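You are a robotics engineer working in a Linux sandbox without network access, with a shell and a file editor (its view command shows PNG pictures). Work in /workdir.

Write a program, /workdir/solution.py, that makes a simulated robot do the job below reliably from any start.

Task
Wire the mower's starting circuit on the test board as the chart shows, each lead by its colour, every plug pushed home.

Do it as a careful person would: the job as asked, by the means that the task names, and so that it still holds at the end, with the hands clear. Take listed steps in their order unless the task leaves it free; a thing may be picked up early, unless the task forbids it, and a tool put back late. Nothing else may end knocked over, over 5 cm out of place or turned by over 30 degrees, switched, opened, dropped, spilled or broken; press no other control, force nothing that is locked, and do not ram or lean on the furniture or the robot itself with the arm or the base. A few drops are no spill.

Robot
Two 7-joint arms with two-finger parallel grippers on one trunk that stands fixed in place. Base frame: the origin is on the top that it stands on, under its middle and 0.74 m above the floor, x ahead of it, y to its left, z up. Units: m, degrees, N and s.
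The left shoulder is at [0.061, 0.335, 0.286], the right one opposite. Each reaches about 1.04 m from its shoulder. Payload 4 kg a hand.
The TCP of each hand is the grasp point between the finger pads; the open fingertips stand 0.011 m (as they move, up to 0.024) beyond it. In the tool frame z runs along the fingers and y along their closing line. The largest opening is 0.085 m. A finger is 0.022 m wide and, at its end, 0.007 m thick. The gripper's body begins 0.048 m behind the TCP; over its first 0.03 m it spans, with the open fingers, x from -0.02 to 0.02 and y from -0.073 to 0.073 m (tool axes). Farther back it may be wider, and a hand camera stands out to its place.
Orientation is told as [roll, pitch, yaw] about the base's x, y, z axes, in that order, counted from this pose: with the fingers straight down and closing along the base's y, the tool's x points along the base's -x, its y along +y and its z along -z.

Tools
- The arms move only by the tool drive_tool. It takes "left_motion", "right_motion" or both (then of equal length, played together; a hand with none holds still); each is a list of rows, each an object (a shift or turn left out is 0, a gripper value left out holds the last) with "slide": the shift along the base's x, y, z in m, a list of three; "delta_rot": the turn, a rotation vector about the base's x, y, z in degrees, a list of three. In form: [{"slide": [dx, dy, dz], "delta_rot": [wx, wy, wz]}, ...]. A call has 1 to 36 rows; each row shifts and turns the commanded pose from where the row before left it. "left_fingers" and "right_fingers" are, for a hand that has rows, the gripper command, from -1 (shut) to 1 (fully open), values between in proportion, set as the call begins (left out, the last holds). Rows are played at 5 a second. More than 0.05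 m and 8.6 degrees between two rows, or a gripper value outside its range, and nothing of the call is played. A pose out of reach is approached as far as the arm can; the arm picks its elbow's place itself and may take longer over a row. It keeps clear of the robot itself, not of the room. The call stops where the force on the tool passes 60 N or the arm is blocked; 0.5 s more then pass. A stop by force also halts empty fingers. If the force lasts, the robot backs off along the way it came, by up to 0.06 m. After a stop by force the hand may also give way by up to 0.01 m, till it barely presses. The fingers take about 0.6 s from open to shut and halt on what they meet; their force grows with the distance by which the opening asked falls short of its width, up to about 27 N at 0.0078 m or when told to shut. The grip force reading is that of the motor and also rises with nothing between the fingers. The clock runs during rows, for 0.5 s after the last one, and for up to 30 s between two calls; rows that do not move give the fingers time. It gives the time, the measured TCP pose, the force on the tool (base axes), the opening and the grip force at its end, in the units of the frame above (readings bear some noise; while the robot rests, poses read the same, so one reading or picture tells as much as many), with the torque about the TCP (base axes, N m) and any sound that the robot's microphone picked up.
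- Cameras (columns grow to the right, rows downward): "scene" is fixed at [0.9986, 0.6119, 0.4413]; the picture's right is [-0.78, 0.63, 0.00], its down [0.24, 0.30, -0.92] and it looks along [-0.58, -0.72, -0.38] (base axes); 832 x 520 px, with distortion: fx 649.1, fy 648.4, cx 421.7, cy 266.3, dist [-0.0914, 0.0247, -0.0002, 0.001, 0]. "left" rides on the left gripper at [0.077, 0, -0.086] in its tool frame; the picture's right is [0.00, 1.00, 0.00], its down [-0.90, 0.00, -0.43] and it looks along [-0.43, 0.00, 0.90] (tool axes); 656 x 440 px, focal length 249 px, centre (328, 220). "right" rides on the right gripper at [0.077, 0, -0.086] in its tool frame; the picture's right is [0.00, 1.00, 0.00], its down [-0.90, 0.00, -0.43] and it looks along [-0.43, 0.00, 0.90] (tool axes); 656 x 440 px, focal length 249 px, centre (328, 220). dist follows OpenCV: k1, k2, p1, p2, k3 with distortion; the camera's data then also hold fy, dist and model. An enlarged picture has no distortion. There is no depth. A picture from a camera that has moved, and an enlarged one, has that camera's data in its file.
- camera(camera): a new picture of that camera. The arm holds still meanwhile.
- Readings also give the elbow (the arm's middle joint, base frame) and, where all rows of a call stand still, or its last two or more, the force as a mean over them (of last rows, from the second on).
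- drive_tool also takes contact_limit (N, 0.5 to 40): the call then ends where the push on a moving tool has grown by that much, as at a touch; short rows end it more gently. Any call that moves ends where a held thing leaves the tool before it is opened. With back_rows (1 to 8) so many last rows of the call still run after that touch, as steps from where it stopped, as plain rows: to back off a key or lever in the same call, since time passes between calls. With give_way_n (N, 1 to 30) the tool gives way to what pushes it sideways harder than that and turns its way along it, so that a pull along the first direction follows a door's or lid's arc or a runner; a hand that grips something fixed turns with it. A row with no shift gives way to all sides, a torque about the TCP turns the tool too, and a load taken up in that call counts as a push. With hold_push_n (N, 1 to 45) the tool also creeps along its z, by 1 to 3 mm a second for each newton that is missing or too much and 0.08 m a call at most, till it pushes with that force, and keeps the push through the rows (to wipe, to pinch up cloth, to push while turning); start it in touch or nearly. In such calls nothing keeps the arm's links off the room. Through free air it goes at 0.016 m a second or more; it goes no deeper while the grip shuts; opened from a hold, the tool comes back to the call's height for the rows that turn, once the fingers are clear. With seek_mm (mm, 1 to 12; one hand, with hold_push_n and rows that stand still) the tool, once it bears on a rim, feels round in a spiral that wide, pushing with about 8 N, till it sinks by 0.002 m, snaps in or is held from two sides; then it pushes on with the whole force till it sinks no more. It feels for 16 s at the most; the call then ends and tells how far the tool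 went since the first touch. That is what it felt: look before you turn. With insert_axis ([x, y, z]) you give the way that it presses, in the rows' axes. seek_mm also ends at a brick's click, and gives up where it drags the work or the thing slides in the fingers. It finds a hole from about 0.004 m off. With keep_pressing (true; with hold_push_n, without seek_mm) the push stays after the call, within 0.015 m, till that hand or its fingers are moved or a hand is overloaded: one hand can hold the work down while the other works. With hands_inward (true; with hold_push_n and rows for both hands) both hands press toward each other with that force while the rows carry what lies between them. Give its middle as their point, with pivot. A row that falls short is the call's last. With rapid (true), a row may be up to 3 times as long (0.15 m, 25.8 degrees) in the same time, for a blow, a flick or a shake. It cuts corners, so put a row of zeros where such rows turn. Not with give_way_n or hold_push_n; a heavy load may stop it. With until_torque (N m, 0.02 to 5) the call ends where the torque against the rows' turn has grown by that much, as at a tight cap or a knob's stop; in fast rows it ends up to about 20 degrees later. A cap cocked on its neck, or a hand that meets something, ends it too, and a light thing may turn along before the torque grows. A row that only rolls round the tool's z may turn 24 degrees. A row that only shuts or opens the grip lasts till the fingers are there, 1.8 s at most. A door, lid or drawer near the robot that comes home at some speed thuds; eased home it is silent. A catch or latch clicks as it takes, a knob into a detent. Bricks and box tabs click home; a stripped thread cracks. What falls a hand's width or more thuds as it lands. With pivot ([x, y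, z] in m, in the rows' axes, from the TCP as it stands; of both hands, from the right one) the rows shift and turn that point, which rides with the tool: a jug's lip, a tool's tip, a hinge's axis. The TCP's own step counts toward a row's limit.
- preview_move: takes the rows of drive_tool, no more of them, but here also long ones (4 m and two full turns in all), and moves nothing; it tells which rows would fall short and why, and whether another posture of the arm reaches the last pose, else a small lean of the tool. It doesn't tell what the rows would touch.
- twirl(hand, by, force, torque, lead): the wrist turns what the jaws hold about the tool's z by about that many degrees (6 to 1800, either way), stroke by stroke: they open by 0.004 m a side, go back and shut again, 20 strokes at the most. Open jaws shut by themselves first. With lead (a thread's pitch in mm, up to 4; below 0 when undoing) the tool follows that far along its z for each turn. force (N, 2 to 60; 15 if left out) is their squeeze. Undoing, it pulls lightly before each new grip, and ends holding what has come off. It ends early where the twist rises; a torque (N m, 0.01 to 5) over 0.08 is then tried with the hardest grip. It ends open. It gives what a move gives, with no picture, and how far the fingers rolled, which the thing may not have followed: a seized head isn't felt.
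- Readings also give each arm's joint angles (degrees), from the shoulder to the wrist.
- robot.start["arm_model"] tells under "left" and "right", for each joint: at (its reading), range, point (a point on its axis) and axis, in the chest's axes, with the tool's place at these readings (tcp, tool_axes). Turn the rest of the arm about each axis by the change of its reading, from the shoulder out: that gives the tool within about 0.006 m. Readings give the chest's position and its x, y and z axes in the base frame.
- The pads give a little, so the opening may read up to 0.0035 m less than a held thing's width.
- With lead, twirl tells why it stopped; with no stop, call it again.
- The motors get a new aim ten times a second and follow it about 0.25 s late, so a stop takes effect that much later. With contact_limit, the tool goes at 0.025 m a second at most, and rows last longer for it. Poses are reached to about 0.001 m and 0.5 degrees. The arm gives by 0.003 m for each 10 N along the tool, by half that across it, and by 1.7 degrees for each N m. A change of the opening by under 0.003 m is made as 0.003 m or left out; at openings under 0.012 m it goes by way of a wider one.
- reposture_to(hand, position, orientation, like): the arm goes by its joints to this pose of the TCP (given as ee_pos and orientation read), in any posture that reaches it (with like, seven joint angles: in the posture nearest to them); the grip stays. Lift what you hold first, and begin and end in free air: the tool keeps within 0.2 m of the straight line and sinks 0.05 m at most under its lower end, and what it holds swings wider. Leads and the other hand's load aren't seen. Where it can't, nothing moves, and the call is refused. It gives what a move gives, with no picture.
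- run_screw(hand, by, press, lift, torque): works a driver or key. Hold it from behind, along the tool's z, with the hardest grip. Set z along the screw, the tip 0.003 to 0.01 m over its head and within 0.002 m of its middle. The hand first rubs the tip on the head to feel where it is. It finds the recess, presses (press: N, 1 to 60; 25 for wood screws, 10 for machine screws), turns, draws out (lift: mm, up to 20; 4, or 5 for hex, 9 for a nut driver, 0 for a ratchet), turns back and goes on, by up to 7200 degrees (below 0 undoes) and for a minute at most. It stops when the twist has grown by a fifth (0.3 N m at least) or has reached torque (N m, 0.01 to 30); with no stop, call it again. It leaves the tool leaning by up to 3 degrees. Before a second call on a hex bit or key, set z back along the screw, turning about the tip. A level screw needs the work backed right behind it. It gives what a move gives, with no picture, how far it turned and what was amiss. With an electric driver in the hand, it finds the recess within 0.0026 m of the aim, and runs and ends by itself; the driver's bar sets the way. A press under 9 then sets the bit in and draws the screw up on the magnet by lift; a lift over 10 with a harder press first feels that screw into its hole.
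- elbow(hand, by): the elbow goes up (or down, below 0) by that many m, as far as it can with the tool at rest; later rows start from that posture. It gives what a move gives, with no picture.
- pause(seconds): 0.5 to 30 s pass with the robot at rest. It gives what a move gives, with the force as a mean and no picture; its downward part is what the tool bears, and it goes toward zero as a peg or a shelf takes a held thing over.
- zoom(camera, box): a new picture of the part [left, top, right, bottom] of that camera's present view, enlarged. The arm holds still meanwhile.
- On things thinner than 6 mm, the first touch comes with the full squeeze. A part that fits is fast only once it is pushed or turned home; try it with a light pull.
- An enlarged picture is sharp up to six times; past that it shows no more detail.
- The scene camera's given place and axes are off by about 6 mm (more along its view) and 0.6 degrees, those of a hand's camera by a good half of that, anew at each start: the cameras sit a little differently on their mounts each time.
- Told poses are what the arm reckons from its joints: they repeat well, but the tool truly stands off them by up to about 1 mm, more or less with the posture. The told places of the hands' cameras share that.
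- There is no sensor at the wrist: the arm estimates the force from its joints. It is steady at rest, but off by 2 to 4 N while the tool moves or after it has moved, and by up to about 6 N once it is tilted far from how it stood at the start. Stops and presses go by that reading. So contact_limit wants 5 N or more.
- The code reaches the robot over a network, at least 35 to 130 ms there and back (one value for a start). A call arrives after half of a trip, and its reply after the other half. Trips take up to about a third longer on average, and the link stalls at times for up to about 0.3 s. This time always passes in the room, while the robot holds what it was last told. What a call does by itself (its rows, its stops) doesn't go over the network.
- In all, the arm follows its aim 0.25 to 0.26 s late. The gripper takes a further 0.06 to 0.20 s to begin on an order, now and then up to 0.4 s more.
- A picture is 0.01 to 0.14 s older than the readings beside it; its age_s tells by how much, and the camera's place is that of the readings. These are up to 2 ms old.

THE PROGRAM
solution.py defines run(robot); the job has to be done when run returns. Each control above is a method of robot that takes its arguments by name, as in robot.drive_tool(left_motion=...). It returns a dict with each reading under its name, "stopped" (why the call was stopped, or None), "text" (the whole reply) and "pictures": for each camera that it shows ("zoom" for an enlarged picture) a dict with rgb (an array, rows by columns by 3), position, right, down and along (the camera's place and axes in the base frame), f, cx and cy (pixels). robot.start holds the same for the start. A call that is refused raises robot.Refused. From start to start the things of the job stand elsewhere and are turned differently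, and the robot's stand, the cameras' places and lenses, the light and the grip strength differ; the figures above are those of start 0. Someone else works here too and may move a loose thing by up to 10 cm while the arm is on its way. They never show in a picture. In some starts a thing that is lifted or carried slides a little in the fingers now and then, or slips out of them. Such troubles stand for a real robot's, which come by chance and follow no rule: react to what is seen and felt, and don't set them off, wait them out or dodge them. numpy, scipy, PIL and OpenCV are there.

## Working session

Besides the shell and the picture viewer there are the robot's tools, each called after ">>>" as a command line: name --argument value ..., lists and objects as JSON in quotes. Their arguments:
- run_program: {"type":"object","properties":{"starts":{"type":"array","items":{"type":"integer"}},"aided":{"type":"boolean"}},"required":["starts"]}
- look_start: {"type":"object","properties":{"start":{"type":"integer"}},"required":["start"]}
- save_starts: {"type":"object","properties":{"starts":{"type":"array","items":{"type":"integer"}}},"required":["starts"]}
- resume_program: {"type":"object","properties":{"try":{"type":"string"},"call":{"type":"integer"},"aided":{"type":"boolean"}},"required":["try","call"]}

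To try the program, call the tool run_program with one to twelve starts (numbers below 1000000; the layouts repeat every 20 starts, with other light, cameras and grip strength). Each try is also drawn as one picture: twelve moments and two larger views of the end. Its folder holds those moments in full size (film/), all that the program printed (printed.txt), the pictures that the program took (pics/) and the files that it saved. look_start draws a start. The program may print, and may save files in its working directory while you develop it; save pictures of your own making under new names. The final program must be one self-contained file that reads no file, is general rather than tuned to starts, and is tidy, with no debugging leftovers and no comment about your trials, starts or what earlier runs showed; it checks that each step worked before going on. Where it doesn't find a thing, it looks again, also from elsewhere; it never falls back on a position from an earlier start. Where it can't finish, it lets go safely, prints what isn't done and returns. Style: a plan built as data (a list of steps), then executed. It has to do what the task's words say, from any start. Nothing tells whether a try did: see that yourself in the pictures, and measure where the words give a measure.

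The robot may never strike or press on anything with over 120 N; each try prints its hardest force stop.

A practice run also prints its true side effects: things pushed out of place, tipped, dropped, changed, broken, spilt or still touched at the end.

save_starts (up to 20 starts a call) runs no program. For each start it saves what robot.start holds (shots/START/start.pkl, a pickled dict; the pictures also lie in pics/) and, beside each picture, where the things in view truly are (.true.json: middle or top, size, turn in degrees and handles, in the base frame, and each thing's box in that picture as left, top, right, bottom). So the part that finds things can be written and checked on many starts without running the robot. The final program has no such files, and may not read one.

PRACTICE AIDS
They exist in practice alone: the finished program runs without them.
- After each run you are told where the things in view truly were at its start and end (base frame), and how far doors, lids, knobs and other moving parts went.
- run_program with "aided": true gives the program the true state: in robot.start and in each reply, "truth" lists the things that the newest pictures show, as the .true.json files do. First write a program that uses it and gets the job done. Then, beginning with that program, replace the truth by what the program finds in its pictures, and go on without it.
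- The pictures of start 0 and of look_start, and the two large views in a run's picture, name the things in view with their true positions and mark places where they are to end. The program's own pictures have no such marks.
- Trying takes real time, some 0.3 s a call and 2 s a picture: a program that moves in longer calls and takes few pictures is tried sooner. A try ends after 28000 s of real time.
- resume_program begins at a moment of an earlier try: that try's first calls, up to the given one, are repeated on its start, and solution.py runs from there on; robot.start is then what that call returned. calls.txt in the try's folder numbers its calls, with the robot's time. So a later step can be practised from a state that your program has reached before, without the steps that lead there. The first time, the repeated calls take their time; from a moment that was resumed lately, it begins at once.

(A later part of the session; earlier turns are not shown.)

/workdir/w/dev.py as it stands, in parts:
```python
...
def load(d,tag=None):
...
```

```bash
cd /workdir; sed -n 150,322p src/b_vision2.py; cat w/fit_b.py
```

```text
        """The pixels on the plugs' outlines and the outward normals there."""
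        view, (along, aside, toward, ahead, outward, _) = self.view, self.outline[..., None]
        side = unit(np.cross(axes, middles - view.eye))[:, None]
        points = middles[:, None] + along * axes[:, None] + aside * side + toward * np.cross(axes[:, None], side)
        pixels = view.project(points)
        sideways = unit(view.project(points + 1e-3 * side) - pixels)
        forward = unit(view.project(points + 1e-3 * axes[:, None]) - pixels)
        return pixels, unit(ahead * forward + outward * sideways)

    def contrast(self, pixels, normals, reach):
        """How much the picture looks like the plug's edge at these pixels, across reach pixels to each side."""
        if reach not in self.blurs:
            self.blurs[reach] = blurred(self.image, 0.6 * reach)
        inner, outer = (self.view.sample(self.blurs[reach], pixels + side * reach * normals) for side in (-1, 1))
        edge = np.linalg.norm((inner - outer)[..., :3], axis=-1) / np.sqrt(3)
        return np.where(self.outline[5], (inner - outer)[..., 3] + 0.3 * edge, 2 * edge) * self.view.inside(pixels, reach)

    def scores(self, middles, axes, probe):
        """Scores up to 1 from the contrast across the outlines, taken probe metres to each side."""
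        contrast = self.contrast(*self.edges(middles, axes), round(max(probe * self.scale, 1.0), 1))
        return (contrast / (np.abs(contrast) + 0.35)).mean(-1)

    def trace(self, middle, axis):
        """Where the edges near this plug's outline lie exactly: pixels, normals and how far to trust each."""
        pixels, normals = (part[0] for part in self.edges(middle[None], axis[None]))
        offsets = np.linspace(-1, 1, 41)[:, None] * max(2.5, 0.0005 * self.scale)
        contrast = self.contrast(pixels + offsets[..., None] * normals, normals, 1.2)
        peak, height = contrast.argmax(0), contrast.max(0)
        weight = np.maximum(contrast - 0.6 * height, 0) * (np.abs(offsets - offsets[peak, 0]) < 2)
        offset = (weight * offsets).sum(0) / (weight.sum(0) + 1e-9)
        trust = np.clip(height / 0.3 - 0.3, 0, 1) * (peak > 0) * (peak < 40)
        return pixels + offset[:, None] * normals, normals, trust


def fit_plug(views, colour, expected, frame, spread):
    """The plug near the expected one that fits the pictures best, with a score up to 1. spread tells how
    far it may be off: along the frame's three axes, and turned toward its second and third."""
    images, random = [PlugImage(view, colour, expected) for view in views], np.random.default_rng(0)
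    mean, cover = np.zeros(5), np.eye(5)

    def plugs(x):
        x = np.atleast_2d(x) * spread
        return expected.middle + x[:, :3] @ frame.T, unit(expected.axis + x[:, 3:] @ frame[:, 1:].T)

    def sunk(x):
        """How many millimetres the plugs would reach into the table."""
        middles, axes = plugs(x)
        return 1000 * np.maximum(PLUG_RADIUS - 0.001 + 0.013 * np.abs(axes[:, 2]) - middles[:, 2], 0)

    def scores(x, probe):
        return np.mean([image.scores(*plugs(x), probe) for image in images], 0) - 0.005 * sunk(x) ** 2

    def residuals(x):
        misses = np.concatenate([((image.edges(*plugs(x))[0][0] - pixels) * normals).sum(-1) * trust / 0.8
                                 for image, (pixels, normals, trust) in zip(images, traces)])
        return np.r_[x, sunk(x), misses / (1 + misses ** 2) ** 0.35]

    for probe in np.repeat([0.0012, 0.0005], 4):
        tries = random.multivariate_normal(mean, cover, 400)
        elite = tries[np.argsort(0.004 * (tries ** 2).sum(1) - scores(tries, probe))[:32]]
        mean, cover = elite.mean(0), 1.5 * np.cov(elite.T) + 0.1 * cover
    for _ in range(2):
        traces = [image.trace(*(part[0] for part in plugs(mean))) for image in images]
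        mean = least_squares(residuals, mean, max_nfev=12).x
    return Plug(scores(mean, 0.0006)[0], *(part[0] for part in plugs(mean)))


PLUG_RINGS = np.array([  # circles round a plug: how far along it, radius, and how surely an edge shows there or doesn't
    (0.015, 0.0059, 2), (-0.001, 0.006, 0.7), (-0.004, 0.006, 0.7), (-0.007, 0.006, 0.7), (-0.012, 0.006, 1.5),
    (-0.013, 0.005, 1), (-0.013, 0.004, 1), (-0.021, 0.0027, 1), (-0.021, 0.002, 0.5), (0.003, 0.006, -1),
    (0.007, 0.006, -1), (0.011, 0.006, -1), (-0.0098, 0.006, -1), (-0.0157, 0.0036, -1), (-0.0183, 0.0031, -1)])


def fit_held(view, colour, expected, side):
    """The plug between fingers that close along side, as its rings show near the expected one; with a score,
    which is over 1 for a clear fit."""
    image, random = np.dstack([np.log(view.rgb + 12), likeness(view.rgb, colour)]), np.random.default_rng(0)
    near = np.cross(expected.axis, side)
    near *= np.sign(near @ (view.eye - expected.middle))
    sight = unit(np.cross(side, np.cross(expected.middle - view.eye, side)))
    frame, arc = np.array([sight, np.cross(side, sight), side]), np.radians(np.linspace(-54, 54, 15))[:, None]
    (along, radius, weights), scale = PLUG_RINGS.T[..., None, None], view.scale(expected.middle)
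    onward = view.project(expected.middle + 0.01 * expected.axis) - view.project(expected.middle)

    def plugs(x):
        """Middles, axes and directions to the near side, for shifts along the frame and turns in the fingers."""
        cos, sin = np.cos(x[:, 3:]), np.sin(x[:, 3:])
        return expected.middle + x[:, :3] @ frame, cos * expected.axis + sin * near, cos * near - sin * expected.axis

    def merits(x, blur):
        middles, axes, nears = (part[:, None, None] for part in plugs(x))
        pixels = view.project(middles + along * axes + radius * (np.cos(arc) * nears + np.sin(arc) * side))
        normals = unit(np.gradient(pixels, axis=2))[..., ::-1] * [-1, 1]
        normals *= np.sign(normals[0, 0, 7] @ onward)
        smooth = blurred(image, max(0.7, blur * scale))
        slopes = sum(view.sample(cv2.Sobel(smooth, -1, 1 - k, k), pixels) * normals[..., k, None] for k in (0, 1))
        slopes = slopes.reshape(len(x), -1, 3, 5, 4).mean(3) * max(0.7, blur * scale) / 6
        edges, face = np.linalg.norm(slopes[..., :3], axis=-1), -slopes[:, 0, :, 3] * (colour != "black")
        return ((edges / (edges + 0.03) * weights[..., 0]).sum((1, 2)) / 15 + 0.3 * (face / (np.abs(face) + 0.03)).mean(1)
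                - 0.03 * np.log1p((x / [0.0015, 0.0025, 0.0008, 6 * DEG]) ** 2).sum(1))

    tries, finds = grid([0], span(0.006, 0.0002), [0], span(18 * DEG, 0.75 * DEG)), []
    for row in best_apart(np.c_[tries[:, 1], 0.018 * tries[:, 3], tries], merits(tries, 0.00017), 6, 0.0007):
        x = row[2:]
        for size, blur in ((1, 0.00014), (0.6, 0.0001), (0.4, 0.00007), (0.2, 0.00007)):
            others = np.r_[[x], x + size * random.normal(size=(250, 4)) * [0.002, 0.0002, 0.0005, 0.8 * DEG]]
            merit = merits(others, blur)
            x = others[merit.argmax()]
        finds.append((merit.max(), *x))
    score, *x = max(finds)
    return Plug(score, *(part[0] for part in plugs(np.array([x]))[:2]))


def spot_near(view, colour, board, place, reach, count):
    """Plugs that seem to lie within reach of the place, the best first."""
    near = relative(board, place)[:2]
    points = raster(board, near - reach - 0.046, near + reach + 0.046, 0.001)
    return spot_plugs(view, colour, points, np.linalg.norm((points - place)[..., :2], axis=-1) < reach, count)


def plug_ends(plug):
    return plug.middle + np.outer([-0.022, PLUG_TIP], plug.axis)


class Table:
    """A map of where the table was last seen bare."""

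    CORNER, STEP = np.array([0.45, 0.75]), 0.003

    def __init__(self, board):
        self.board, self.points = board, raster(board, -self.CORNER, self.CORNER, self.STEP)
        self.points[..., 2] = 0
        self.bare = np.zeros(self.points.shape[:2], bool)
        self.leads = {colour: self.bare.copy() for colour in COLOURS}

    def update(self, view, seen):
        """Takes in a picture from above; seen tells at which of the map's points nothing stands in its way."""
        rgb = view.sample(blurred(view.rgb, 0.6), view.project(self.points))
        logs = np.log(rgb + 8)
        tint = logs[..., [0, 2]] - logs[..., 1:2]
        grey = seen & (np.abs(tint[..., 0] - tint[..., 1]) < 0.45)
        if grey.sum() < 500:
            return
        tint -= np.median(tint[grey], 0)
        rough = cv2.morphologyEx(logs[..., 1], cv2.MORPH_GRADIENT, np.ones((3, 3))) > 0.35
        plain = (np.abs(tint[..., 0] - tint[..., 1]) < 0.45) & (np.abs(tint) < 0.33).all(-1)
        self.bare[seen] = (plain & ~rough)[seen]
        for colour in COLOURS:
            thin = cv2.morphologyEx(likeness(rgb, colour), cv2.MORPH_TOPHAT, np.ones((7, 7))) > 0.3
            if colour == "black":
                thin &= np.abs(tint).max(-1) < 0.33
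            self.leads[colour][seen] = (distance_transform_edt(~thin) <= 2)[seen]

    def joined(self, free):
        """The parts of this free area that reach to the board."""
        _, parts = cv2.connectedComponents(cv2.erode(free.astype(np.uint8), np.ones((3, 3))))
        beside_board = np.unique(parts[box_distance(relative(self.board, self.points), *BOARD_BOXES[0][:2]) < 0.06])
        return np.isin(parts, beside_board[beside_board > 0])

    def depth_in(self, area, points):
        """How far inside this area of the map each point lies."""
        cells = (relative(self.board, points)[..., :2] + self.CORNER) / self.STEP
        return map_coordinates(distance_transform_edt(np.pad(area, 1)), np.moveaxis(cells, -1, 0) + 1, order=1) * self.STEP

    def free_round(self, points, colour):
        """How far from each point the table is bare, but for the lead of this colour."""
        return self.depth_in(self.joined(self.bare | self.leads[colour]), points) + self.STEP

    def inland(self, points):
        """How far each point lies from the table's edges."""
        top = self.joined(cv2.morphologyEx(self.bare.astype(np.uint8), cv2.MORPH_OPEN, np.ones((9, 9))))
        hull = cv2.convexHull(cv2.findNonZero(top.astype(np.uint8)))
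        return self.depth_in(cv2.fillConvexPoly(np.zeros(self.bare.shape, np.uint8), hull, 1), points)
PLUG_RINGS = np.array([  # arcs round a plug: how far along it, radius, how far round, and how surely an edge shows there or doesn't
    (0.015, 0.0059, 0, 2), (-0.001, 0.006, 0, 0.7), (-0.004, 0.006, 0, 0.7), (-0.007, 0.006, 0, 0.7), (-0.012, 0.006, 0, 1.5),
    (-0.013, 0.005, 0, 1), (-0.013, 0.004, 0, 1), (-0.021, 0.0027, 0, 1), (-0.021, 0.002, 0, 0.5), (0.003, 0.006, 0, -1),
    (0.007, 0.006, 0, -1), (0.011, 0.006, 0, -1), (-0.0098, 0.006, 0, -1), (-0.0157, 0.0036, 0, -1), (-0.0183, 0.0031, 0, -1),
    (-0.013, 0.005, 95, 0.6), (-0.013, 0.005, -95, 0.6), (-0.021, 0.0027, 95, 0.4), (-0.021, 0.0027, -95, 0.4)])
import inspect as _i
_s=open('/workdir/src/b_vision2.py').read(); _s=_s[_s.index('def fit_held'):_s.index('def spot_near')]
_s=_s.replace("(along, radius, weights), scale = PLUG_RINGS.T[..., None, None], view.scale(expected.middle)",
 "(along, radius, around, weights), scale = PLUG_RINGS.T[..., None, None], view.scale(expected.middle)\n    arc = around * DEG + arc * np.where(around, 0.7, 1)\n    weights = weights * np.where(around, np.clip(2 * unit(expected.middle - view.eye) @ expected.axis - 0.6, 0, 1), 1)")
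exec(_s)
```

```bash
cd /workdir; ls runs | tr '\n' ' '; echo; cat w/t46.py; cat w/dev.py | head -30; cat w/first.py; nproc; free -g
```

```text
002_start0 003_start0 004_start0 005_start0 006_start0 007_start0 008_start0 010_start0 011_start0 012_start0 012_start2 012_start5 013_start1 013_start10 013_start14 013_start29 014_start0 014_start14 015_start0 015_start1 015_start10 015_start14 016_start102 016_start103 016_start104 016_start105 016_start106 016_start107 016_start108 016_start109 016_start111 016_start112 016_start113 016_start115 017_start201 017_start204 017_start205 017_start206 017_start207 017_start208 017_start209 017_start210 017_start212 017_start214 017_start215 017_start217 018_start205 019_start304 019_start305 019_start306 019_start310 020_start310 021_start310 022_start310 023_start400 023_start401 023_start402 023_start403 023_start407 023_start408 023_start409 023_start412 024_start401 025_start413 025_start414 025_start415 025_start416 025_start418 025_start419 026_start416 027_start416 028_start414 029_start414 030_start416 031_start418 032_start418 033_start435 033_start438 033_start503 033_start507 034_start435 035_start435 036_start435 037_start435 038_start600 038_start606 039_start435 040_start600 040_start606 040_start705 040_start707 040_start709 040_start711 040_start714 040_start715 040_start716 040_start717 040_start718 040_start719 
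import sys,time,os
os.chdir('/workdir/w')
exec(open('/workdir/solution.py').read())
note=lambda *a:None
_,job=revive('/workdir/runs/033_start435/state_300.pkl'); room=job.room
P=lambda p,y: Plug(1,placed(room.board,p),heading(np.array(y*DEG)))
plugs=[P([0.137, 0.257, 0.006],38),P([0.106, 0.296, 0.006],33)]
for st,name,pl,later in job.tasks('blue',plugs):
    t=time.time(); m=pl.to_socket(st,name); print(name,round(later,1),m.cost,m.hand,time.time()-t)
    if m.hand: print([dev_state(s)[:5] for s in m.states[-5:]],dev_state(m.states[-1]))
_,job=revive('/workdir/runs/033_start435/state_362.pkl'); room=job.room
plug=P([-0.03, 0.22, 0.006],24)
pl=job.planner('blue',job.partner_of('blue','motor +'))
hs=[raised(state_of(Plug(1,plug.middle-d*plug.axis+UP*z,unit(plug.axis-UP*s))),-0.004) for d,z,s in ((0.045,0.01,0.5),(0.057,0.02,0.9),(0.066,0.032,1.5))]
for h in hs:
    t=time.time(); m=pl.to_spot(state_of(plug),'motor +',[h]); print(m.cost,m.hand,time.time()-t)
    if m.hand: print(dev_state(m.states[GRIPPED]),dev_state(m.states[-1]))
import sys,glob,pickle,time,os; sys.path.insert(0,'/workdir/w')
exec(''.join(open(f).read() for f in sorted(glob.glob('/workdir/src/*.py'))))
def note(*a): print(*[_fmt(x) for x in a])
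from show import sheet
def load(d,tag=None):
    out=[]
    with open(d+'/log.pkl','rb') as f:
        while True:
            try: e=pickle.load(f)
            except EOFError: break
            if tag and tag not in e['tag']: continue
            e['picture']['rgb']=cv2.imdecode(e['picture']['rgb'],1); out.append(e)
    return out
def viewof(e,mount=None):
    v=View(e['picture'],(e['mount'] if e['mount'] is not None else np.zeros(6)) if mount is None else mount)
    if e['pose'] is not None:
        b=hand_balls(e['opening']); b[:,:3]=carried(*e['pose'],b[:,:3]); v.cover_with(b)
    return v
def lab(e,im=None):
    im=e['picture']['rgb'].copy() if im is None else im
    cv2.putText(im,f"{e['call']} {e['hand'][0]} {e['tag'][:34]}",(5,20),0,.7,(0,255,0),2); return im
def draw(im,v,m,u,col=(0,255,0),r=20):
    for p in PlugImage(v,'red',Plug(0,m,u)).edges(m[None],u[None])[0][0]: cv2.circle(im,(int((p[0]-.5)*16),int((p[1]-.5)*16)),r,col,-1,cv2.LINE_AA,4)
if __name__=='__main__':
    # dev.py run cols scale [tag | call numbers]
    L=load(sys.argv[1]); a=sys.argv[4:]
    if a and a[0].isdigit(): L=[e for e in L if str(e['call']) in a]
    elif a: L=[e for e in L if any(x in e['tag'] for x in a)]
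    sheet([lab(e) for e in L],int(sys.argv[2]),'/workdir/w/a.png',float(sys.argv[3]))
import sys,pickle,re,glob,numpy as np
exec(open('/workdir/src/a_model.py').read())
def entries(d):
    with open(d+'/log.pkl','rb') as f:
        while True:
            try: e=pickle.load(f); e.pop('picture'); yield e
            except Exception: return
rows=[]
for d in sorted(glob.glob('runs/0[1-9]*')):
    if int(d[5:8])<16: continue
    try: notes=open(d+'/notes.txt').read().splitlines()
    except: continue
    try: E=[e for e in entries(d) if e['board'] is not None and e['truth']]
    except: continue
    if not E: continue
    board=E[-1]['board']; colour=None; moves=[]; last=None; lays=0
    def plugs(col,a,b):
        for e in E:
            if a<=e['call']<=b:
                for t in e['truth']:
                    if t['name']==col+' plug': yield e['call'],relative(board,np.array(t['centre'])),wrap((t['yaw']-90)*DEG)/DEG,t.get('tilt')
    calls=[int(re.match(r'\[(\d+)',l).group(1)) for l in notes if re.match(r'\[\d+ t\d+\] +move',l)]
    for l in notes:
        m=re.match(r'\[(\d+) t\d+\] +(.*)',l)
        if not m: continue
        c,r=int(m.group(1)),m.group(2)
        if r.startswith('== wire'): colour=r.split()[3]; lays=0
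        elif r.startswith('move') and r.count('[')>=2:
            a,b=[eval(x) for x in re.findall(r'\[[^]]*\]',r)][:2]; last=(c,r.split()[1],a,b)
            if b[4]<60: lays+=1
        elif r.startswith('SEATED') and last and colour:
            sock=' '.join(r.split()[1:3]); c0,hand,a,b=last
            start=relative(board,np.array(a[:3]))
            before=[p for p in plugs(colour,c0-25,c0+8) if np.linalg.norm(p[1]-start)>0.015]
            if not before: continue
            mate=before[-1]
            if any(np.linalg.norm(mate[1]-np.array(s)-UP*.011)<.005 for s in SOCKETS.values()): continue
            nxt=min([x for x in calls if x>=c]+[c+60])
            after=[p for p in plugs(colour,c-1,nxt+5) if np.linalg.norm(p[1]-np.array(SOCKETS[sock]))>0.03]
            if not after: aft=None
            else: aft=after[-1]
            rows.append((colour,sock,d[5:],hand,a,b,start,mate,aft,lays))
pickle.dump(rows,open('w/first.pkl','wb'))
for colour,sock,d,hand,a,b,s,m,aft,lays in sorted(rows,key=lambda r:(r[0],r[1],r[3],int(r[2].split('start')[1])%20)):
    if colour not in sys.argv[1:]: continue
    so=np.array(SOCKETS[sock])
    f=lambda p:f"({p[1][0]*1000:4.0f},{p[1][1]*1000:4.0f},{p[1][2]*1000:3.0f}) y{p[2]:4.0f}"
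    tail=''
    if aft: v=aft[1]-so; tail=f"{f(aft)} t{aft[3]} r{np.hypot(*v[:2])*1000:.0f} b{bearing(v)/DEG:.0f} rel{wrap(aft[2]*DEG-bearing(v))/DEG:.0f}"
    print(f"{sock.split()[1]:5}{d.replace('_start',':'):8}{hand[0]} L{lays} dir{b[3]:4.0f} from({s[0]*1000:4.0f},{s[1]*1000:4.0f}) y{a[3]:4.0f} mate{f(m)} -> {tail}")
2
               total        used        free      shared  buff/cache   available
Mem:               3           0           3           0           0           3
Swap:              0           0           0
```

```bash
cd /workdir; cat > w/cps.py <<'E'
import glob,pickle,re,numpy as np
best={}
for d in sorted(glob.glob('runs/0[1-9]*')):
    if int(d[5:8])<17: continue
    n=int(d.split('start')[1])
    for f in sorted(glob.glob(d+'/state_*.pkl'),key=lambda s:int(s.split('_')[-1][:-4])):
        try: name,dd=pickle.load(open(f,'rb'))
        except Exception as e: continue
        if dd.get('table') and isinstance(dd.get('sightings'),dict) and all(len(v)==2 for v in dd['sightings'].values()) and not dd['rig']['room']['plugged'] and len(dd['sightings'])==4:
            best[n%20]=f; break
for k in sorted(best): print(k,best[k])
pickle.dump(best,open('w/cps.pkl','wb'))
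E
python3 w/cps.py; python3 w/first.py blue black red yellow | cut -c1-150
```

```text
0 runs/040_start600/state_83.pkl
1 runs/023_start401/state_76.pkl
2 runs/023_start402/state_67.pkl
3 runs/033_start503/state_80.pkl
4 runs/019_start304/state_71.pkl
5 runs/040_start705/state_86.pkl
6 runs/040_start606/state_91.pkl
7 runs/040_start707/state_81.pkl
8 runs/023_start408/state_66.pkl
10 runs/019_start310/state_69.pkl
11 runs/040_start711/state_82.pkl
12 runs/023_start412/state_81.pkl
13 runs/025_start413/state_70.pkl
14 runs/040_start714/state_80.pkl
15 runs/040_start715/state_96.pkl
16 runs/040_start716/state_90.pkl
17 runs/040_start717/state_93.pkl
18 runs/040_start718/state_92.pkl
19 runs/040_start719/state_93.pkl
-    023:412 l L0 dir  30 from(  13,-242) y  22 mate(  21,-290,  6) y   8 -> (  25,-291,  6) y -11 t90 r143 b-57 rel46
-    023:400 r L0 dir-105 from( 127,-256) y -10 mate( 117,-317,  6) y -22 -> (  18,-263,  7) y -36 t87 r117 b-53 rel17
-    040:600 r L0 dir-105 from( 126,-256) y -10 mate( 114,-319,  6) y -25 -> (  31,-270,  6) y -34 t88 r130 b-50 rel16
-    017:201 r L0 dir -45 from(  18,-271) y -12 mate(   6,-329,  6) y -15 -> ( -15,-306,  6) y -48 t90 r141 b-75 rel27
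-    023:401 r L0 dir -45 from(  17,-280) y -15 mate(   7,-329,  6) y -15 -> ( -23,-300,  7) y 147 t87 r133 b-78 rel-135
-    023:403 r L0 dir -90 from( 123,-240) y  -7 mate( 126,-283,  6) y  -7 -> (  71,-261,  6) y -23 t90 r153 b-37 rel14
-    033:503 r L0 dir -90 from( 124,-243) y  -8 mate( 125,-282,  6) y  -8 -> (  74,-262,  6) y -22 t90 r156 b-36 rel14
-    017:205 r L0 dir  15 from( 126,-285) y  -3 mate( -68,-173,104) y  -8 -> ( -67, -89,104) y -76 t90 r82 b100 rel-176
-    040:705 r L0 dir  15 from( 161,-221) y -12 mate( 153,-268,  6) y -10 -> ( 123,-274,  6) y  -9 t90 r204 b-31 rel22
-    019:306 r L0 dir  30 from( 118,-246) y  12 mate( 113,-297,  6) y  -1 -> (  89,-293,  6) y -13 t90 r188 b-41 rel28
-    040:606 r L0 dir  -0 from( 119,-295) y -11 mate( -53,-171,118) y  36 -> ( -61,-129,104) y -59 t90 r42 b103 rel-162
-    023:407 r L0 dir  30 from( 169,-341) y  30 mate( 147,-296,  6) y  31 -> (  69,-228,  9) y 130 t72 r135 b-26 rel156
-    023:407 r L1 dir   0 from(  49,-356) y  64 mate(-101,-359,  6) y-158 -> (-103,-247,  9) y  28 t74 r92 b-123 rel151
-    033:507 r L0 dir  30 from( 169,-340) y  28 mate( 148,-297,  6) y  31 -> (  73,-229,  9) y 130 t72 r138 b-25 rel155
-    040:707 r L0 dir  30 from( 138,-343) y  20 mate( 142,-297,  6) y  20 -> (  82,-236,  7) y 138 t83 r150 b-26 rel164
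-    023:409 r L0 dir  15 from(  27,-270) y   4 mate(  25,-315,  6) y  -7 -> (  34,-307,  8) y-147 t96 r162 b-58 rel-89
-    023:409 r L1 dir-135 from( -44,-339) y-179 mate( 105,-359,  6) y 162 -> (  82,-318,  9) y  46 t72 r200 b-48 rel94
-    040:709 r L0 dir  15 from(  27,-266) y -14 mate(  25,-315,  6) y  -7 -> (  26,-324,  6) y -25 t90 r173 b-63 rel38
-    017:210 r L2 dir   0 from(  49,-320) y -39 mate(  24,-129, 36) y  11 -> (  22,-134, 35) y -21 t25 r82 b26 rel-47
-    017:210 r L3 dir-105 from(-180,-393) y-171 mate(  60,-277,  6) y  21 -> (  57,-267,  9) y-154 t71 r146 b-42 rel-112
-    019:310 r L1 dir  15 from( 163, -38) y  60 mate(  93,-368,  6) y -73 -> (  71,-367,  8) y 126 t79 r232 b-58 rel-176
-    021:310 r L0 dir  15 from( 163, -38) y  60 mate(  93,-368,  6) y -73 -> (  71,-370,  8) y 126 t79 r235 b-58 rel-176
-    022:310 r L0 dir  15 from( 163, -37) y  60 mate(  93,-368,  6) y -73 -> (  70,-369,  8) y 126 t80 r234 b-59 rel-175
-    040:711 r L0 dir-105 from(  63,-258) y  17 mate(  81,-299,  6) y  17 -> (  54,-283,  6) y -32 t90 r155 b-47 rel15
-    025:413 r L0 dir-105 from( 109,-267) y  -7 mate( 105,-314,  6) y  -8 -> (  18,-267,  7) y -37 t87 r120 b-54 rel17
-    017:214 r L2 dir  30 from( 154,-267) y  27 mate(  89,-287,  8) y-113 -> ( -12,-345,  6) y-156 t90 r180 b-77 rel-79
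-    025:414 r L0 dir  30 from( 152,-259) y  -1 mate( 153,-309,  6) y  -1 -> ( 115,-305,  6) y -13 t90 r215 b-39 rel26
-    028:414 r L0 dir  30 from( 152,-258) y  -0 mate( 155,-306,  6) y  -2 -> ( 116,-302,  6) y -12 t90 r214 b-38 rel26
-    040:714 r L0 dir  30 from( 156,-258) y  -3 mate( 153,-308,  6) y   2 -> ( 114,-306,  6) y -14 t90 r214 b-39 rel25
-    025:415 r L0 dir  15 from( 139,-261) y  35 mate( 163,-296,  6) y  30 -> (  60,-273,  6) y -11 t90 r153 b-43 rel32
-    033:435 r L0 dir  30 from( 138,-261) y  30 mate( 164,-296,  6) y  30 -> (  84,-280,  6) y  -8 t90 r175 b-39 rel31
-    039:435 r L0 dir  30 from( 138,-262) y  29 mate( 164,-296,  6) y  30 -> ( 117,-290,  6) y  -7 t90 r207 b-35 rel28
-    040:715 r L0 dir  30 from( 139,-258) y  30 mate( 164,-296,  6) y  30 -> ( 115,-286,  6) y  -7 t90 r203 b-35 rel28
-    025:416 r L0 dir  15 from(  68,-243) y  -3 mate(  61,-295,  6) y -12 -> (  62,-303,  6) y -18 t90 r175 b-49 rel31
-    017:217 r L0 dir  30 from( 144,-248) y  22 mate( 189,-275,  6) y  25 -> ( 129,-274,  6) y  -4 t90 r209 b-30 rel26
-    025:418 r L0 dir  15 from( 111,-258) y -16 mate(  94,-319,  6) y -29 -> (  65,-312,  6) y -24 t90 r185 b-51 rel27
-    033:438 r L0 dir  15 from( 112,-258) y -16 mate(  99,-307,  6) y -14 -> (  61,-299,  6) y -20 t90 r172 b-49 rel29
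-    040:718 r L0 dir  15 from( 112,-259) y -16 mate(  99,-309,  6) y -17 -> (  68,-304,  6) y -20 t90 r180 b-48 rel28
-    025:419 r L0 dir  -0 from(  29,-262) y -17 mate(  11,-225, 14) y  55 -> (  -8,-235,  8) y 102 t78 r79 b-56 rel158
-    040:719 r L0 dir  30 from( 133,-339) y   7 mate( 131,-306,  6) y  -2 -> (  51,-251,  6) y -24 t90 r131 b-38 rel14
-    040:707 r L4 dir -30 from( 145, -90) y -71 mate( 145,  48,  6) y 125 -> ( 118,  28,  9) y 100 t72 r69 b18 rel82
-    040:707 r L5 dir  60 from( 156, 299) y  93 mate( 177, 107,  6) y -17 -> ( 182,  97,  9) y-127 t100 r159 b35 rel-162
-    023:409 r L0 dir   0 from(  25,-320) y -50 mate(  34,-307,  8) y-147 -> (  25,-209, 24) y -81 t44 r217 b-98 rel17
+    023:402 r L1 dir-105 from( 167, -17) y-119 mate( 248,  37,-281) y  40 -> ( 170, 188,-734) y  38 t90 r179 b49 rel-11
+    017:204 r L0 dir -45 from( 129, 102) y  -4 mate(  51,  51, 58) y -49 -> 
+    019:304 r L0 dir -45 from( 136, 236) y  15 mate( 157, 190,  6) y  18 -> ( 124, 159,  9) y-102 t74 r128 b56 rel-158
+    040:711 r L0 dir -60 from( 169, 308) y -13 mate( 164, 261,  6) y -12 -> ( 127, 215,  9) y-144 t74 r179 b66 rel150
+    017:212 r L0 dir -60 from( 144, 134) y   9 mate(  56,  47, 58) y -46 -> (  63,  22, 61) y 162 t71 r32 b-71 rel-127
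+    023:412 r L0 dir -45 from( 155, 211) y   0 mate( 166, 164,  6) y   8 -> ( 120, 137,  8) y  18 t78 r109 b52 rel-34
+    040:714 r L6 dir -45 from( 174,  22) y -10 mate( 121, -59,  7) y -76 -> ( 121, -55,  6) y 112 t90 r127 b-57 rel169
+    025:416 r L0 dir -45 from( 126, 264) y  -1 mate( 143, 219,  6) y  10 -> ( 121, 201, 10) y-155 t68 r164 b65 rel140
+    040:716 r L0 dir -45 from( 128, 265) y  -2 mate( 144, 219,  6) y  10 -> ( 142, 209,  7) y-179 t86 r181 b61 rel120
OUT  017:205 l L0 dir  45 from(   8, 250) y -10 mate(  10, 287,  6) y  -2 -> (  14, 285,  8) y  37 t82 r157 b63 rel-26
OUT  019:305 l L0 dir  30 from(   9, 248) y -12 mate(  12, 296,  6) y   2 -> (  10, 289,  9) y  48 t72 r159 b65 rel-17
OUT  019:305 l L1 dir  15 from( -23, 402) y  16 mate(-204, 423,  6) y -65 -> (-168, 296,  7) y -66 t85 r187 b126 rel168
OUT  040:705 l L2 dir  30 from( 102, 362) y -21 mate(-139, 273,  6) y-123 -> (-233, 190,  6) y-168 t90 r182 b166 rel26
OUT  040:705 l L3 dir  45 from(  60, 272) y 121 mate(-222, 185,  6) y-148 -> ( -38, 284,  6) y-134 t90 r141 b83 rel143
OUT  040:705 l L7 dir  45 from(  -6, 419) y  78 mate(-224, 287,  6) y-122 -> (-197, 296,  6) y 162 t90 r206 b133 rel29
OUT  019:306 l L0 dir  30 from(  36, 255) y  -4 mate(  36, 304,  6) y  -2 -> (  19, 289,  7) y  37 t82 r163 b62 rel-25
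OUT  040:606 l L0 dir  30 from(  36, 256) y  -4 mate(  37, 304,  6) y   3 -> (  29, 296,  6) y  31 t90 r174 b60 rel-29
OUT  017:207 l L2 dir  45 from( -57, 399) y  39 mate( -25, 270,  6) y-113 -> (  53, 215,  6) y   0 t90 r130 b33 rel-33
OUT  023:407 l L1 dir  30 from( 160, 419) y  40 mate( 157, 328,  6) y -39 -> (  34, 290,  7) y  34 t86 r171 b58 rel-24
OUT  033:507 l L1 dir  45 from(  40, 518) y  76 mate(  48, 309,  6) y -70 -> ( -99, 233,  8) y 124 t75 r98 b116 rel8
OUT  040:707 l L1 dir  30 from(  41, 519) y  76 mate(  52, 314,  6) y -67 -> (  13, 299,  8) y  48 t80 r169 b66 rel-18
OUT  040:707 l L3 dir  45 from( 117, 460) y  33 mate( -19, 293,  6) y -10 -> ( -21, 228, 13) y-114 t62 r90 b67 rel179
OUT  017:208 l L1 dir  30 from(  61, 461) y  44 mate( -51, 271,  8) y -92 -> ( -55, 227,  8) y-134 t77 r82 b89 rel137
OUT  017:209 l L3 dir  45 from(  13, 274) y  26 mate( -67, 137, 85) y  45 -> 
OUT  023:409 l L1 dir  30 from( 181, 439) y  81 mate( 123, 324,  6) y  -6 -> ( -16, 257,  9) y  58 t71 r119 b70 rel-12
OUT  040:709 l L1 dir  60 from(  80, 459) y 118 mate(  74, 291,  6) y  -2 -> (  81, 336,  6) y   0 t90 r235 b54 rel-54
OUT  040:709 l L2 dir  30 from(  84, 323) y  36 mate(  37, 338,  8) y  75 -> (  16, 280,  6) y 145 t90 r153 b62 rel83
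OUT  017:210 l L0 dir  15 from(  64, 235) y -15 mate(  73, 283,  6) y   1 -> (  36, 267,  6) y  19 t90 r153 b53 rel-34
OUT  019:310 l L0 dir  15 from(  69, 236) y -15 mate(  73, 283,  6) y  -1 -> (  32, 265,  8) y  30 t81 r150 b53 rel-23
OUT  040:711 l L2 dir   0 from( -82, 465) y -93 mate(-162, 441,  6) y -31 -> (-174, 322,  6) y-153 t90 r212 b124 rel83
OUT  017:214 l L0 dir  45 from(  45, 259) y  35 mate( -29, 341,  6) y  65 -> ( -59, 286,  7) y  75 t85 r141 b91 rel-16
OUT  025:414 l L0 dir  45 from(  80, 414) y 162 mate( 218, 365,-209) y  71 -> ( 132, 133, 11) y  56 t67 r189 b-4 rel60
OUT  028:414 l L0 dir  45 from(  80, 414) y 161 mate( 218, 365,-209) y  71 -> ( 127, 142, 10) y  61 t68 r183 b-1 rel62
OUT  040:714 l L2 dir  30 from(  40, 560) y 127 mate(  68, 420,  7) y-107 -> ( -75, 265,  7) y-102 t87 r121 b99 rel159
OUT  017:215 l L0 dir  30 from( 134, 256) y  29 mate( 107, 296,  6) y  34 -> (  -7, 238,  9) y  55 t71 r105 b62 rel-7
OUT  025:415 l L0 dir  45 from( 135, 256) y  37 mate( 107, 296,  6) y  33 -> ( -15, 227,  9) y  67 t71 r92 b63 rel4
OUT  025:415 l L1 dir  45 from( 118, 353) y  42 mate( 119, 316,  6) y -48 -> (  -5, 238,  8) y  53 t77 r107 b61 rel-8
OUT  033:435 l L0 dir  45 from( 137, 257) y  38 mate( 108, 297,  6) y  33 -> ( -24, 222,  9) y  64 t72 r83 b67 rel-3
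OUT  033:435 l L1 dir  -0 from( 101, 300) y   4 mate(  74, 272,  6) y -84 -> (  75, 224,  8) y  22 t80 r153 b31 rel-9
OUT  033:435 l L2 dir-225 from(   4, 366) y-156 mate( 101, 362,  6) y  18 -> (  13, 217,  7) y 175 t87 r100 b46 rel129
OUT  040:715 l L0 dir  45 from( 133, 256) y  37 mate( 108, 297,  6) y  38 -> (  73, 271,  9) y  74 t71 r181 b44 rel30
OUT  017:217 l L0 dir  45 from(  21, 252) y  12 mate(  17, 314,  6) y  22 -> ( -21, 282,  7) y  45 t87 r142 b76 rel-31
OUT  025:418 l L0 dir  -0 from( 141, 266) y  -9 mate( 154, 310,  6) y  -5 -> (  19, 261,  6) y  20 t90 r138 b57 rel-37
OUT  033:438 l L0 dir   0 from( 143, 264) y  -9 mate( 154, 310,  6) y  -6 -> (   4, 253,  7) y  33 t83 r124 b61 rel-28
OUT  040:718 l L0 dir   0 from( 142, 264) y  -4 mate( 154, 311,  6) y  -8 -> (  22, 266,  7) y  28 t85 r144 b57 rel-29
OUT  025:419 l L0 dir  30 from( 117, 263) y  22 mate( 104, 309,  6) y  28 -> (  -5, 248,  7) y  41 t83 r115 b63 rel-22
OUT  040:719 l L0 dir  30 from( 118, 263) y  23 mate( 103, 309,  6) y  24 -> ( -11, 245,  8) y  44 t81 r110 b66 rel-22
OUT  023:400 r L0 dir -30 from(  16, 241) y  -5 mate(  23, 271,  6) y -10 -> (  14, 261,  9) y  39 t71 r136 b59 rel-20
OUT  040:600 r L0 dir -30 from(  17, 241) y  -6 mate(  24, 274,  6) y  -9 -> ( -27, 244,  9) y  39 t71 r103 b74 rel-35
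OUT  017:201 r L1 dir -30 from(  40, 234) y -66 mate(   2, 347,  6) y-110 -> ( -48, 231,  8) y  98 t77 r86 b84 rel14
OUT  023:401 r L0 dir -15 from(  71, 272) y  -3 mate(  76, 317,  6) y   0 -> (  10, 282,  7) y  36 t82 r152 b64 rel-28
OUT  023:403 r L0 dir -15 from(  39, 257) y -11 mate(  52, 304,  6) y -10 -> (  17, 285,  7) y  35 t83 r158 b62 rel-27
OUT  033:503 r L0 dir -15 from(  40, 258) y -12 mate(  52, 304,  6) y -11 -> (  14, 283,  7) y  37 t82 r155 b63 rel-26
OUT  019:304 r L3 dir 120 from(-139, 374) y 150 mate( -21, 328,  6) y -41 -> (   4, 238, 21) y-110 t36 r111 b57 rel-167
OUT  023:412 r L1 dir 150 from(-197, 461) y 127 mate( -10, 340,  6) y  38 -> (   1, 271, 10) y-170 t104 r139 b65 rel125
OUT  025:413 r L0 dir -15 from(  -1, 381) y  -7 mate(  -3, 333,  6) y  -7 -> ( -51, 234,  9) y -40 t71 r89 b86 rel-126
+    023:400 r L0 dir  60 from( 130,-421) y  25 mate( 113,-376,  6) y  25 -> (  59,-301,  7) y 135 t82 r228 b-61 rel-164
+    040:600 r L0 dir  60 from( 129,-421) y  25 mate( 112,-376,  6) y  25 -> (  68,-308,  6) y 143 t90 r239 b-60 rel-157
+    017:201 r L0 dir  60 from(  84,-415) y  14 mate(  76,-368,  6) y  14 -> (  38,-304,  7) y 105 t83 r221 b-66 rel171
+    023:401 r L0 dir  75 from(  84,-414) y  15 mate(  76,-368,  6) y  14 -> (  48,-306,  7) y 111 t81 r227 b-64 rel175
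+    023:402 r L0 dir  30 from(  75,-417) y  29 mate(  55,-372,  6) y  28 -> (  27,-307,  8) y  59 t78 r220 b-69 rel128
+    023:403 r L0 dir  75 from(  34,-411) y -22 mate(  48,-370,  6) y -20 -> (  17,-327,  6) y 135 t90 r235 b-73 rel-152
+    033:503 r L0 dir  75 from(  34,-411) y -22 mate(  47,-370,  6) y -20 -> (  21,-329,  6) y 134 t90 r239 b-72 rel-154
+    017:204 r L0 dir  75 from( 146,-403) y -13 mate( 160,-356,  6) y -13 -> ( 102,-323,  8) y 140 t81 r269 b-55 rel-165
+    019:304 r L0 dir  75 from( 145,-403) y -13 mate( 159,-356,  6) y -13 -> (  95,-324,  7) y 144 t85 r267 b-56 rel-160
+    017:205 r L0 dir  15 from(  70,-427) y   7 mate(  69,-379,  6) y   7 -> (  18,-278,  6) y 133 t90 r190 b-68 rel-159
+    019:305 r L0 dir  15 from(  69,-427) y   7 mate(  68,-379,  6) y   7 -> (  20,-279,  6) y 133 t90 r191 b-68 rel-159
+    040:705 r L0 dir  15 from(  69,-427) y   7 mate(  68,-379,  6) y   7 -> (  17,-281,  6) y 132 t90 r192 b-69 rel-159
+    019:306 r L0 dir  30 from(   8,-292) y   7 mate(  20,-339,  6) y   8 -> (  28,-334,  6) y -48 t90 r246 b-71 rel23
+    040:606 r L0 dir  15 from(  10,-292) y   8 mate(  20,-339,  6) y   8 -> (  40,-333,  6) y -47 t90 r249 b-68 rel21
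+    017:207 r L0 dir  15 from(  59,-398) y -12 mate(  73,-351,  6) y -12 -> (  63,-342,  8) y 120 t80 r266 b-64 rel-176
+    023:407 r L0 dir  15 from(  58,-397) y -12 mate(  72,-350,  6) y -12 -> (  55,-340,  8) y 110 t79 r261 b-66 rel176
+    033:507 r L0 dir  15 from(  58,-397) y -12 mate(  73,-351,  6) y -12 -> (  58,-340,  8) y 109 t79 r262 b-65 rel174
+    040:707 r L0 dir  15 from(  58,-397) y -12 mate(  72,-351,  6) y -12 -> (  75,-351,  6) y -13 t90 r280 b-63 rel50
+    017:209 r L0 dir  30 from( 117,-400) y -32 mate( 144,-360,  6) y -33 -> (  65,-292,  6) y 156 t90 r224 b-58 rel-146
+    023:409 r L0 dir -30 from( 119,-396) y -32 mate( 146,-359,  6) y -33 -> (  52,-251,  6) y 157 t90 r182 b-55 rel-148
+    040:709 r L0 dir  30 from( 117,-397) y -32 mate( 146,-359,  6) y -33 -> (  69,-295,  6) y 153 t90 r228 b-58 rel-149
+    017:210 r L0 dir  15 from(  63,-413) y -28 mate(  91,-373,  6) y -28 -> (  30,-275,  6) y 137 t90 r192 b-65 rel-158
+    019:310 r L0 dir  15 from(  63,-414) y -28 mate(  89,-374,  6) y -28 -> (  22,-274,  6) y 135 t90 r187 b-67 rel-158
+    040:711 r L0 dir  60 from( 149,-420) y  14 mate( 141,-373,  6) y  14 -> (  96,-326,  7) y 153 t86 r268 b-57 rel-150
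+    023:412 r L0 dir 105 from( 153,-427) y  14 mate( 145,-379,  6) y  14 -> (  66,-280,  6) y 147 t90 r214 b-56 rel-157
+    025:413 r L0 dir -30 from(  34,-423) y -21 mate(  56,-381,  6) y -22 -> (  39,-328,  6) y -56 t90 r244 b-68 rel12
+    017:214 r L0 dir  15 from(  55,-417) y -13 mate(  70,-369,  6) y -13 -> (  53,-322,  6) y 134 t89 r244 b-64 rel-162
+    025:414 r L0 dir  15 from(  54,-415) y -13 mate(  70,-369,  6) y -13 -> (  52,-322,  6) y 133 t89 r243 b-65 rel-162
+    028:414 r L0 dir  30 from(  52,-419) y  15 mate(  67,-329,  6) y   1 -> (  63,-317,  8) y 107 t80 r244 b-62 rel169
+    040:714 r L0 dir  15 from(  54,-415) y -13 mate(  69,-369,  6) y -13 -> (  42,-323,  6) y 128 t89 r240 b-67 rel-165
+    017:215 r L2 dir 255 from(-173,-182) y 135 mate( -44,-106,104) y -41 -> ( -45, -29, 18) y-133 t90 r73 b84 rel143
+    017:215 r L3 dir   0 from( -72,-273) y  59 mate(-202,-323,  6) y-167 -> (-114, -58,  6) y-102 t90 r76 b145 rel113
+    025:415 r L1 dir  30 from(  59,-258) y  -1 mate(  49,-295,  6) y   8 -> (  54,-290,  6) y  -8 t90 r216 b-61 rel53
+    033:435 r L1 dir  30 from(  59,-260) y   4 mate(  51,-294,  6) y  10 -> (  56,-291,  6) y   9 t90 r218 b-60 rel69
+    040:715 r L1 dir  30 from(  59,-260) y   4 mate(  49,-294,  6) y   9 -> (  52,-294,  6) y   9 t90 r219 b-62 rel71
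+    025:416 r L0 dir  15 from(   7,-428) y   6 mate(   6,-380,  6) y   6 -> ( -14,-302,  6) y 122 t90 r204 b-79 rel-159
+    040:716 r L0 dir  15 from(   6,-428) y   6 mate(   6,-380,  6) y   6 -> ( -12,-303,  6) y 123 t90 r205 b-79 rel-158
+    017:217 r L0 dir  15 from(  31,-398) y  30 mate(   8,-350,  6) y  29 -> (   7,-319,  9) y 118 t78 r225 b-75 rel-167
+    040:717 r L0 dir  15 from(  32,-399) y  29 mate(   8,-350,  6) y  29 -> (  15,-345,  6) y  16 t88 r252 b-75 rel91
+    025:418 r L0 dir  30 from( 104,-416) y  27 mate(  85,-371,  6) y  27 -> (  48,-305,  6) y 141 t90 r227 b-64 rel-155
+    033:438 r L0 dir  30 from( 103,-415) y  27 mate(  85,-371,  6) y  27 -> (  49,-306,  6) y 140 t90 r228 b-64 rel-156
+    040:718 r L0 dir  30 from( 103,-416) y  27 mate(  86,-371,  6) y  27 -> (  55,-306,  6) y 139 t90 r230 b-62 rel-159
+    025:419 r L0 dir  30 from(  62,-382) y  31 mate(  41,-339,  6) y  30 -> (  33,-321,  7) y -21 t87 r235 b-69 rel48
+    040:719 r L0 dir  30 from(  62,-382) y  31 mate(  40,-339,  6) y  30 -> (  40,-315,  6) y 148 t90 r232 b-67 rel-145
IN   017:212 l L1 dir -90 from( -43, 245) y -95 mate(-207, 423,  9) y 175 -> (-157, 348,  6) y  -9 t90 r268 b112 rel-121
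IN   017:206 r L1 dir  30 from( 158, 357) y 129 mate( 195, 123,  6) y 114 -> ( 119, 169, 15) y -95 t55 r189 b22 rel-117
IN   017:214 r L1 dir -75 from( 173, -45) y -46 mate( 178, 121,  6) y 105 -> ( 165, 113,  6) y  80 t90 r222 b4 rel76
COIL 019:305 l L0 dir  45 from( 155, 257) y  20 mate( 136, 301,  6) y  27 -> (  60, 237,  8) y  65 t79 r218 b58 rel7
COIL 040:606 l L1 dir  45 from(  80, 479) y  28 mate(-150, 237,  7) y-117 -> (-222, 203,  6) y 178 t90 r224 b138 rel40
COIL 017:209 l L1 dir  30 from(  93, 398) y  39 mate( -51, 104, 78) y -39 -> ( -47, 111, 78) y  -5 t90 r59 b81 rel-86
COIL 023:409 l L0 dir  45 from(  89, 367) y  16 mate(  81, 414,  6) y  16 -> ( -37, 232,  8) y  81 t78 r180 b84 rel-3
COIL 040:709 l L0 dir  45 from(  89, 366) y  16 mate(  80, 414,  6) y  16 -> ( -22, 245,  8) y  74 t81 r195 b80 rel-6
COIL 023:412 l L0 dir-105 from(  12, 418) y -43 mate(  -7, 374,  6) y -29 -> ( -19, 243,  7) y-102 t83 r194 b79 rel179
COIL 025:413 l L0 dir-120 from( 137, 453) y -31 mate( 117, 410,  6) y -31 -> ( 106, 286,  7) y  72 t84 r284 b55 rel17
COIL 017:215 l L2 dir  30 from(  22, 418) y  52 mate(-134, 284,  8) y -81 -> (-157, 261,  6) y-176 t90 r231 b116 rel68
COIL 023:400 r L0 dir -15 from(  35, 422) y   7 mate(  46, 375,  6) y   8 -> (   9, 308,  7) y-125 t86 r263 b76 rel159
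COIL 040:600 r L0 dir -15 from(  35, 422) y   8 mate(  46, 375,  6) y   8 -> (   8, 308,  7) y-125 t86 r263 b76 rel159
COIL 023:401 r L0 dir -15 from(  95, 382) y   5 mate(  95, 430,  6) y   5 -> (  21, 339,  6) y  61 t89 r296 b75 rel-14
COIL 023:402 r L0 dir -30 from(  79, 379) y -25 mate(  63, 333,  6) y -24 -> (  60, 302,  7) y-141 t87 r275 b65 rel154
COIL 023:403 r L0 dir -15 from(  63, 373) y  27 mate(  45, 418,  6) y  27 -> (  -3, 321,  9) y  79 t71 r274 b79 rel0
COIL 033:503 r L0 dir -15 from(  63, 374) y  27 mate(  45, 418,  6) y  27 -> (  -4, 326,  8) y  74 t78 r278 b79 rel-5
COIL 017:204 r L0 dir -30 from(  81, 347) y   4 mate(  82, 395,  6) y   4 -> (  -5, 273,  7) y  57 t86 r226 b77 rel-20
COIL 019:304 r L0 dir -30 from(  81, 347) y   4 mate(  83, 395,  6) y   4 -> (  -7, 273,  7) y  56 t86 r226 b77 rel-21
COIL 019:306 r L0 dir -30 from( 154, 386) y  10 mate( 151, 434,  6) y  10 -> (  52, 326,  8) y  66 t75 r294 b68 rel-2
COIL 040:606 r L4 dir -45 from( 154,-156) y -53 mate( 128,  99,  6) y -81 -> ( 117,  83,  9) y 115 t71 r176 b10 rel105
COIL 017:207 r L0 dir -15 from(  39, 433) y -22 mate(  26, 387,  6) y -22 -> (   1, 311,  6) y-133 t88 r264 b77 rel150
COIL 023:407 r L0 dir -15 from(  43, 433) y -22 mate(  28, 388,  6) y -22 -> (  14, 311,  8) y-130 t80 r268 b75 rel155
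COIL 033:507 r L0 dir -15 from(  43, 432) y -22 mate(  27, 387,  6) y -22 -> (   2, 310,  7) y-128 t85 r264 b77 rel155
COIL 040:707 r L0 dir -15 from(  43, 433) y -22 mate(  28, 387,  6) y -22 -> (   3, 311,  7) y-132 t88 r265 b77 rel151
COIL 023:408 r L0 dir -15 from(  11, 441) y   4 mate(  19, 393,  6) y   4 -> (  18, 344,  7) y-132 t83 r300 b76 rel152
COIL 017:210 r L0 dir -15 from(  52, 447) y -29 mate(  47, 407,  6) y -18 -> (  26, 307,  6) y-123 t90 r267 b72 rel165
COIL 019:310 r L0 dir -15 from(  50, 457) y -19 mate(  39, 411,  6) y -19 -> (  18, 308,  6) y-119 t90 r266 b74 rel167
COIL 040:711 r L0 dir -30 from(  -2, 341) y -28 mate(  28, 379,  6) y -35 -> ( -12, 312,  6) y  57 t90 r262 b80 rel-23
COIL 017:212 r L0 dir -45 from(  66, 228) y -19 mate(  27, 420,  6) y -16 -> ( -22, 277,  6) y  23 t90 r227 b81 rel-58
COIL 040:714 r L1 dir -15 from( 114, 321) y -15 mate( -29, 293,  6) y   8 -> ( -93, 227,  9) y-152 t71 r177 b102 rel106
COIL 040:714 r L2 dir -15 from( 163, 280) y  89 mate(  27,  98, 18) y -92 -> (  18,  92, 18) y 122 t90 r84 b28 rel94
COIL 025:415 r L0 dir -15 from(  84, 395) y  13 mate(  78, 442,  6) y  13 -> ( -23, 282,  6) y  58 t89 r232 b82 rel-24
COIL 033:435 r L0 dir -15 from(  85, 394) y  13 mate(  77, 442,  6) y  13 -> ( -27, 275,  6) y  56 t88 r224 b82 rel-26
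COIL 040:715 r L0 dir -15 from(  83, 394) y  13 mate(  76, 442,  6) y  13 -> ( -26, 284,  6) y  55 t90 r233 b82 rel-27
COIL 025:416 r L0 dir -30 from(  95, 329) y -10 mate( 107, 376,  6) y -10 -> (  21, 277,  7) y  54 t86 r237 b71 rel-17
COIL 040:716 r L0 dir -30 from(  97, 329) y -10 mate( 108, 376,  6) y -10 -> (  28, 280,  6) y  44 t90 r243 b70 rel-26
COIL 017:217 r L0 dir -45 from( 157, 321) y  -9 mate( 167, 368,  6) y  -8 -> (  57, 264,  6) y  37 t90 r240 b62 rel-25
COIL 040:717 r L1 dir   0 from(  57, 403) y -11 mate(-100, 294,  6) y -54 -> (-110, 266,  6) y 152 t89 r220 b104 rel48
COIL 025:418 r L0 dir -30 from(  98, 448) y -29 mate(  79, 405,  6) y -29 -> (  55, 329,  9) y-119 t83 r298 b68 rel173
COIL 033:438 r L0 dir -30 from(  99, 449) y -29 mate(  79, 405,  6) y -29 -> (  58, 327,  9) y-120 t85 r297 b67 rel173
COIL 040:718 r L0 dir -30 from(  99, 449) y -29 mate(  79, 405,  6) y -29 -> (  35, 296,  6) y-118 t89 r260 b69 rel173
COIL 025:419 r L0 dir -30 from( 117, 446) y  -3 mate( 119, 399,  6) y  -2 -> (  43, 295,  8) y-127 t82 r262 b68 rel165
COIL 040:719 r L0 dir -30 from( 118, 447) y  -3 mate( 120, 399,  6) y  -2 -> (  39, 294,  8) y-119 t82 r259 b68 rel173
START017:204 l L1 dir  60 from( 132,  19) y  51 mate( 156,-184,  6) y-108 -> ( 150,-184,  6) y -91 t90 r136 b-44 rel-47
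START017:205 r L1 dir -75 from( 137, -90) y -90 mate( 159,  76,  9) y 112 -> ( 167,  86,  6) y 147 t90 r209 b57 rel90
START040:705 r L2 dir  45 from( 104,-232) y  91 mate(-143,-318,  6) y-177 -> (-135,-231,  7) y  16 t86 r235 b-143 rel159
START040:606 r L3 dir  30 from( 159,  56) y 103 mate(   9,-141, 18) y -94 -> (   7,-141, 18) y -73 t90 r69 b-132 rel59
START017:208 r L1 dir -15 from(   2,-328) y -23 mate(  17,-100, 18) y  59 -> (  -2,-123, 21) y  84 t73 r64 b-148 rel-128
START025:414 r L3 dir  60 from( 141, 188) y   1 mate( 159, -69,  6) y 128 -> ( 157, -72,  7) y  99 t85 r106 b9 rel90
START025:419 r L1 dir -60 from(  45,-268) y-128 mate( 181,  82,  6) y  32 -> ( 201, 121,  6) y  21 t90 r257 b55 rel-34
```

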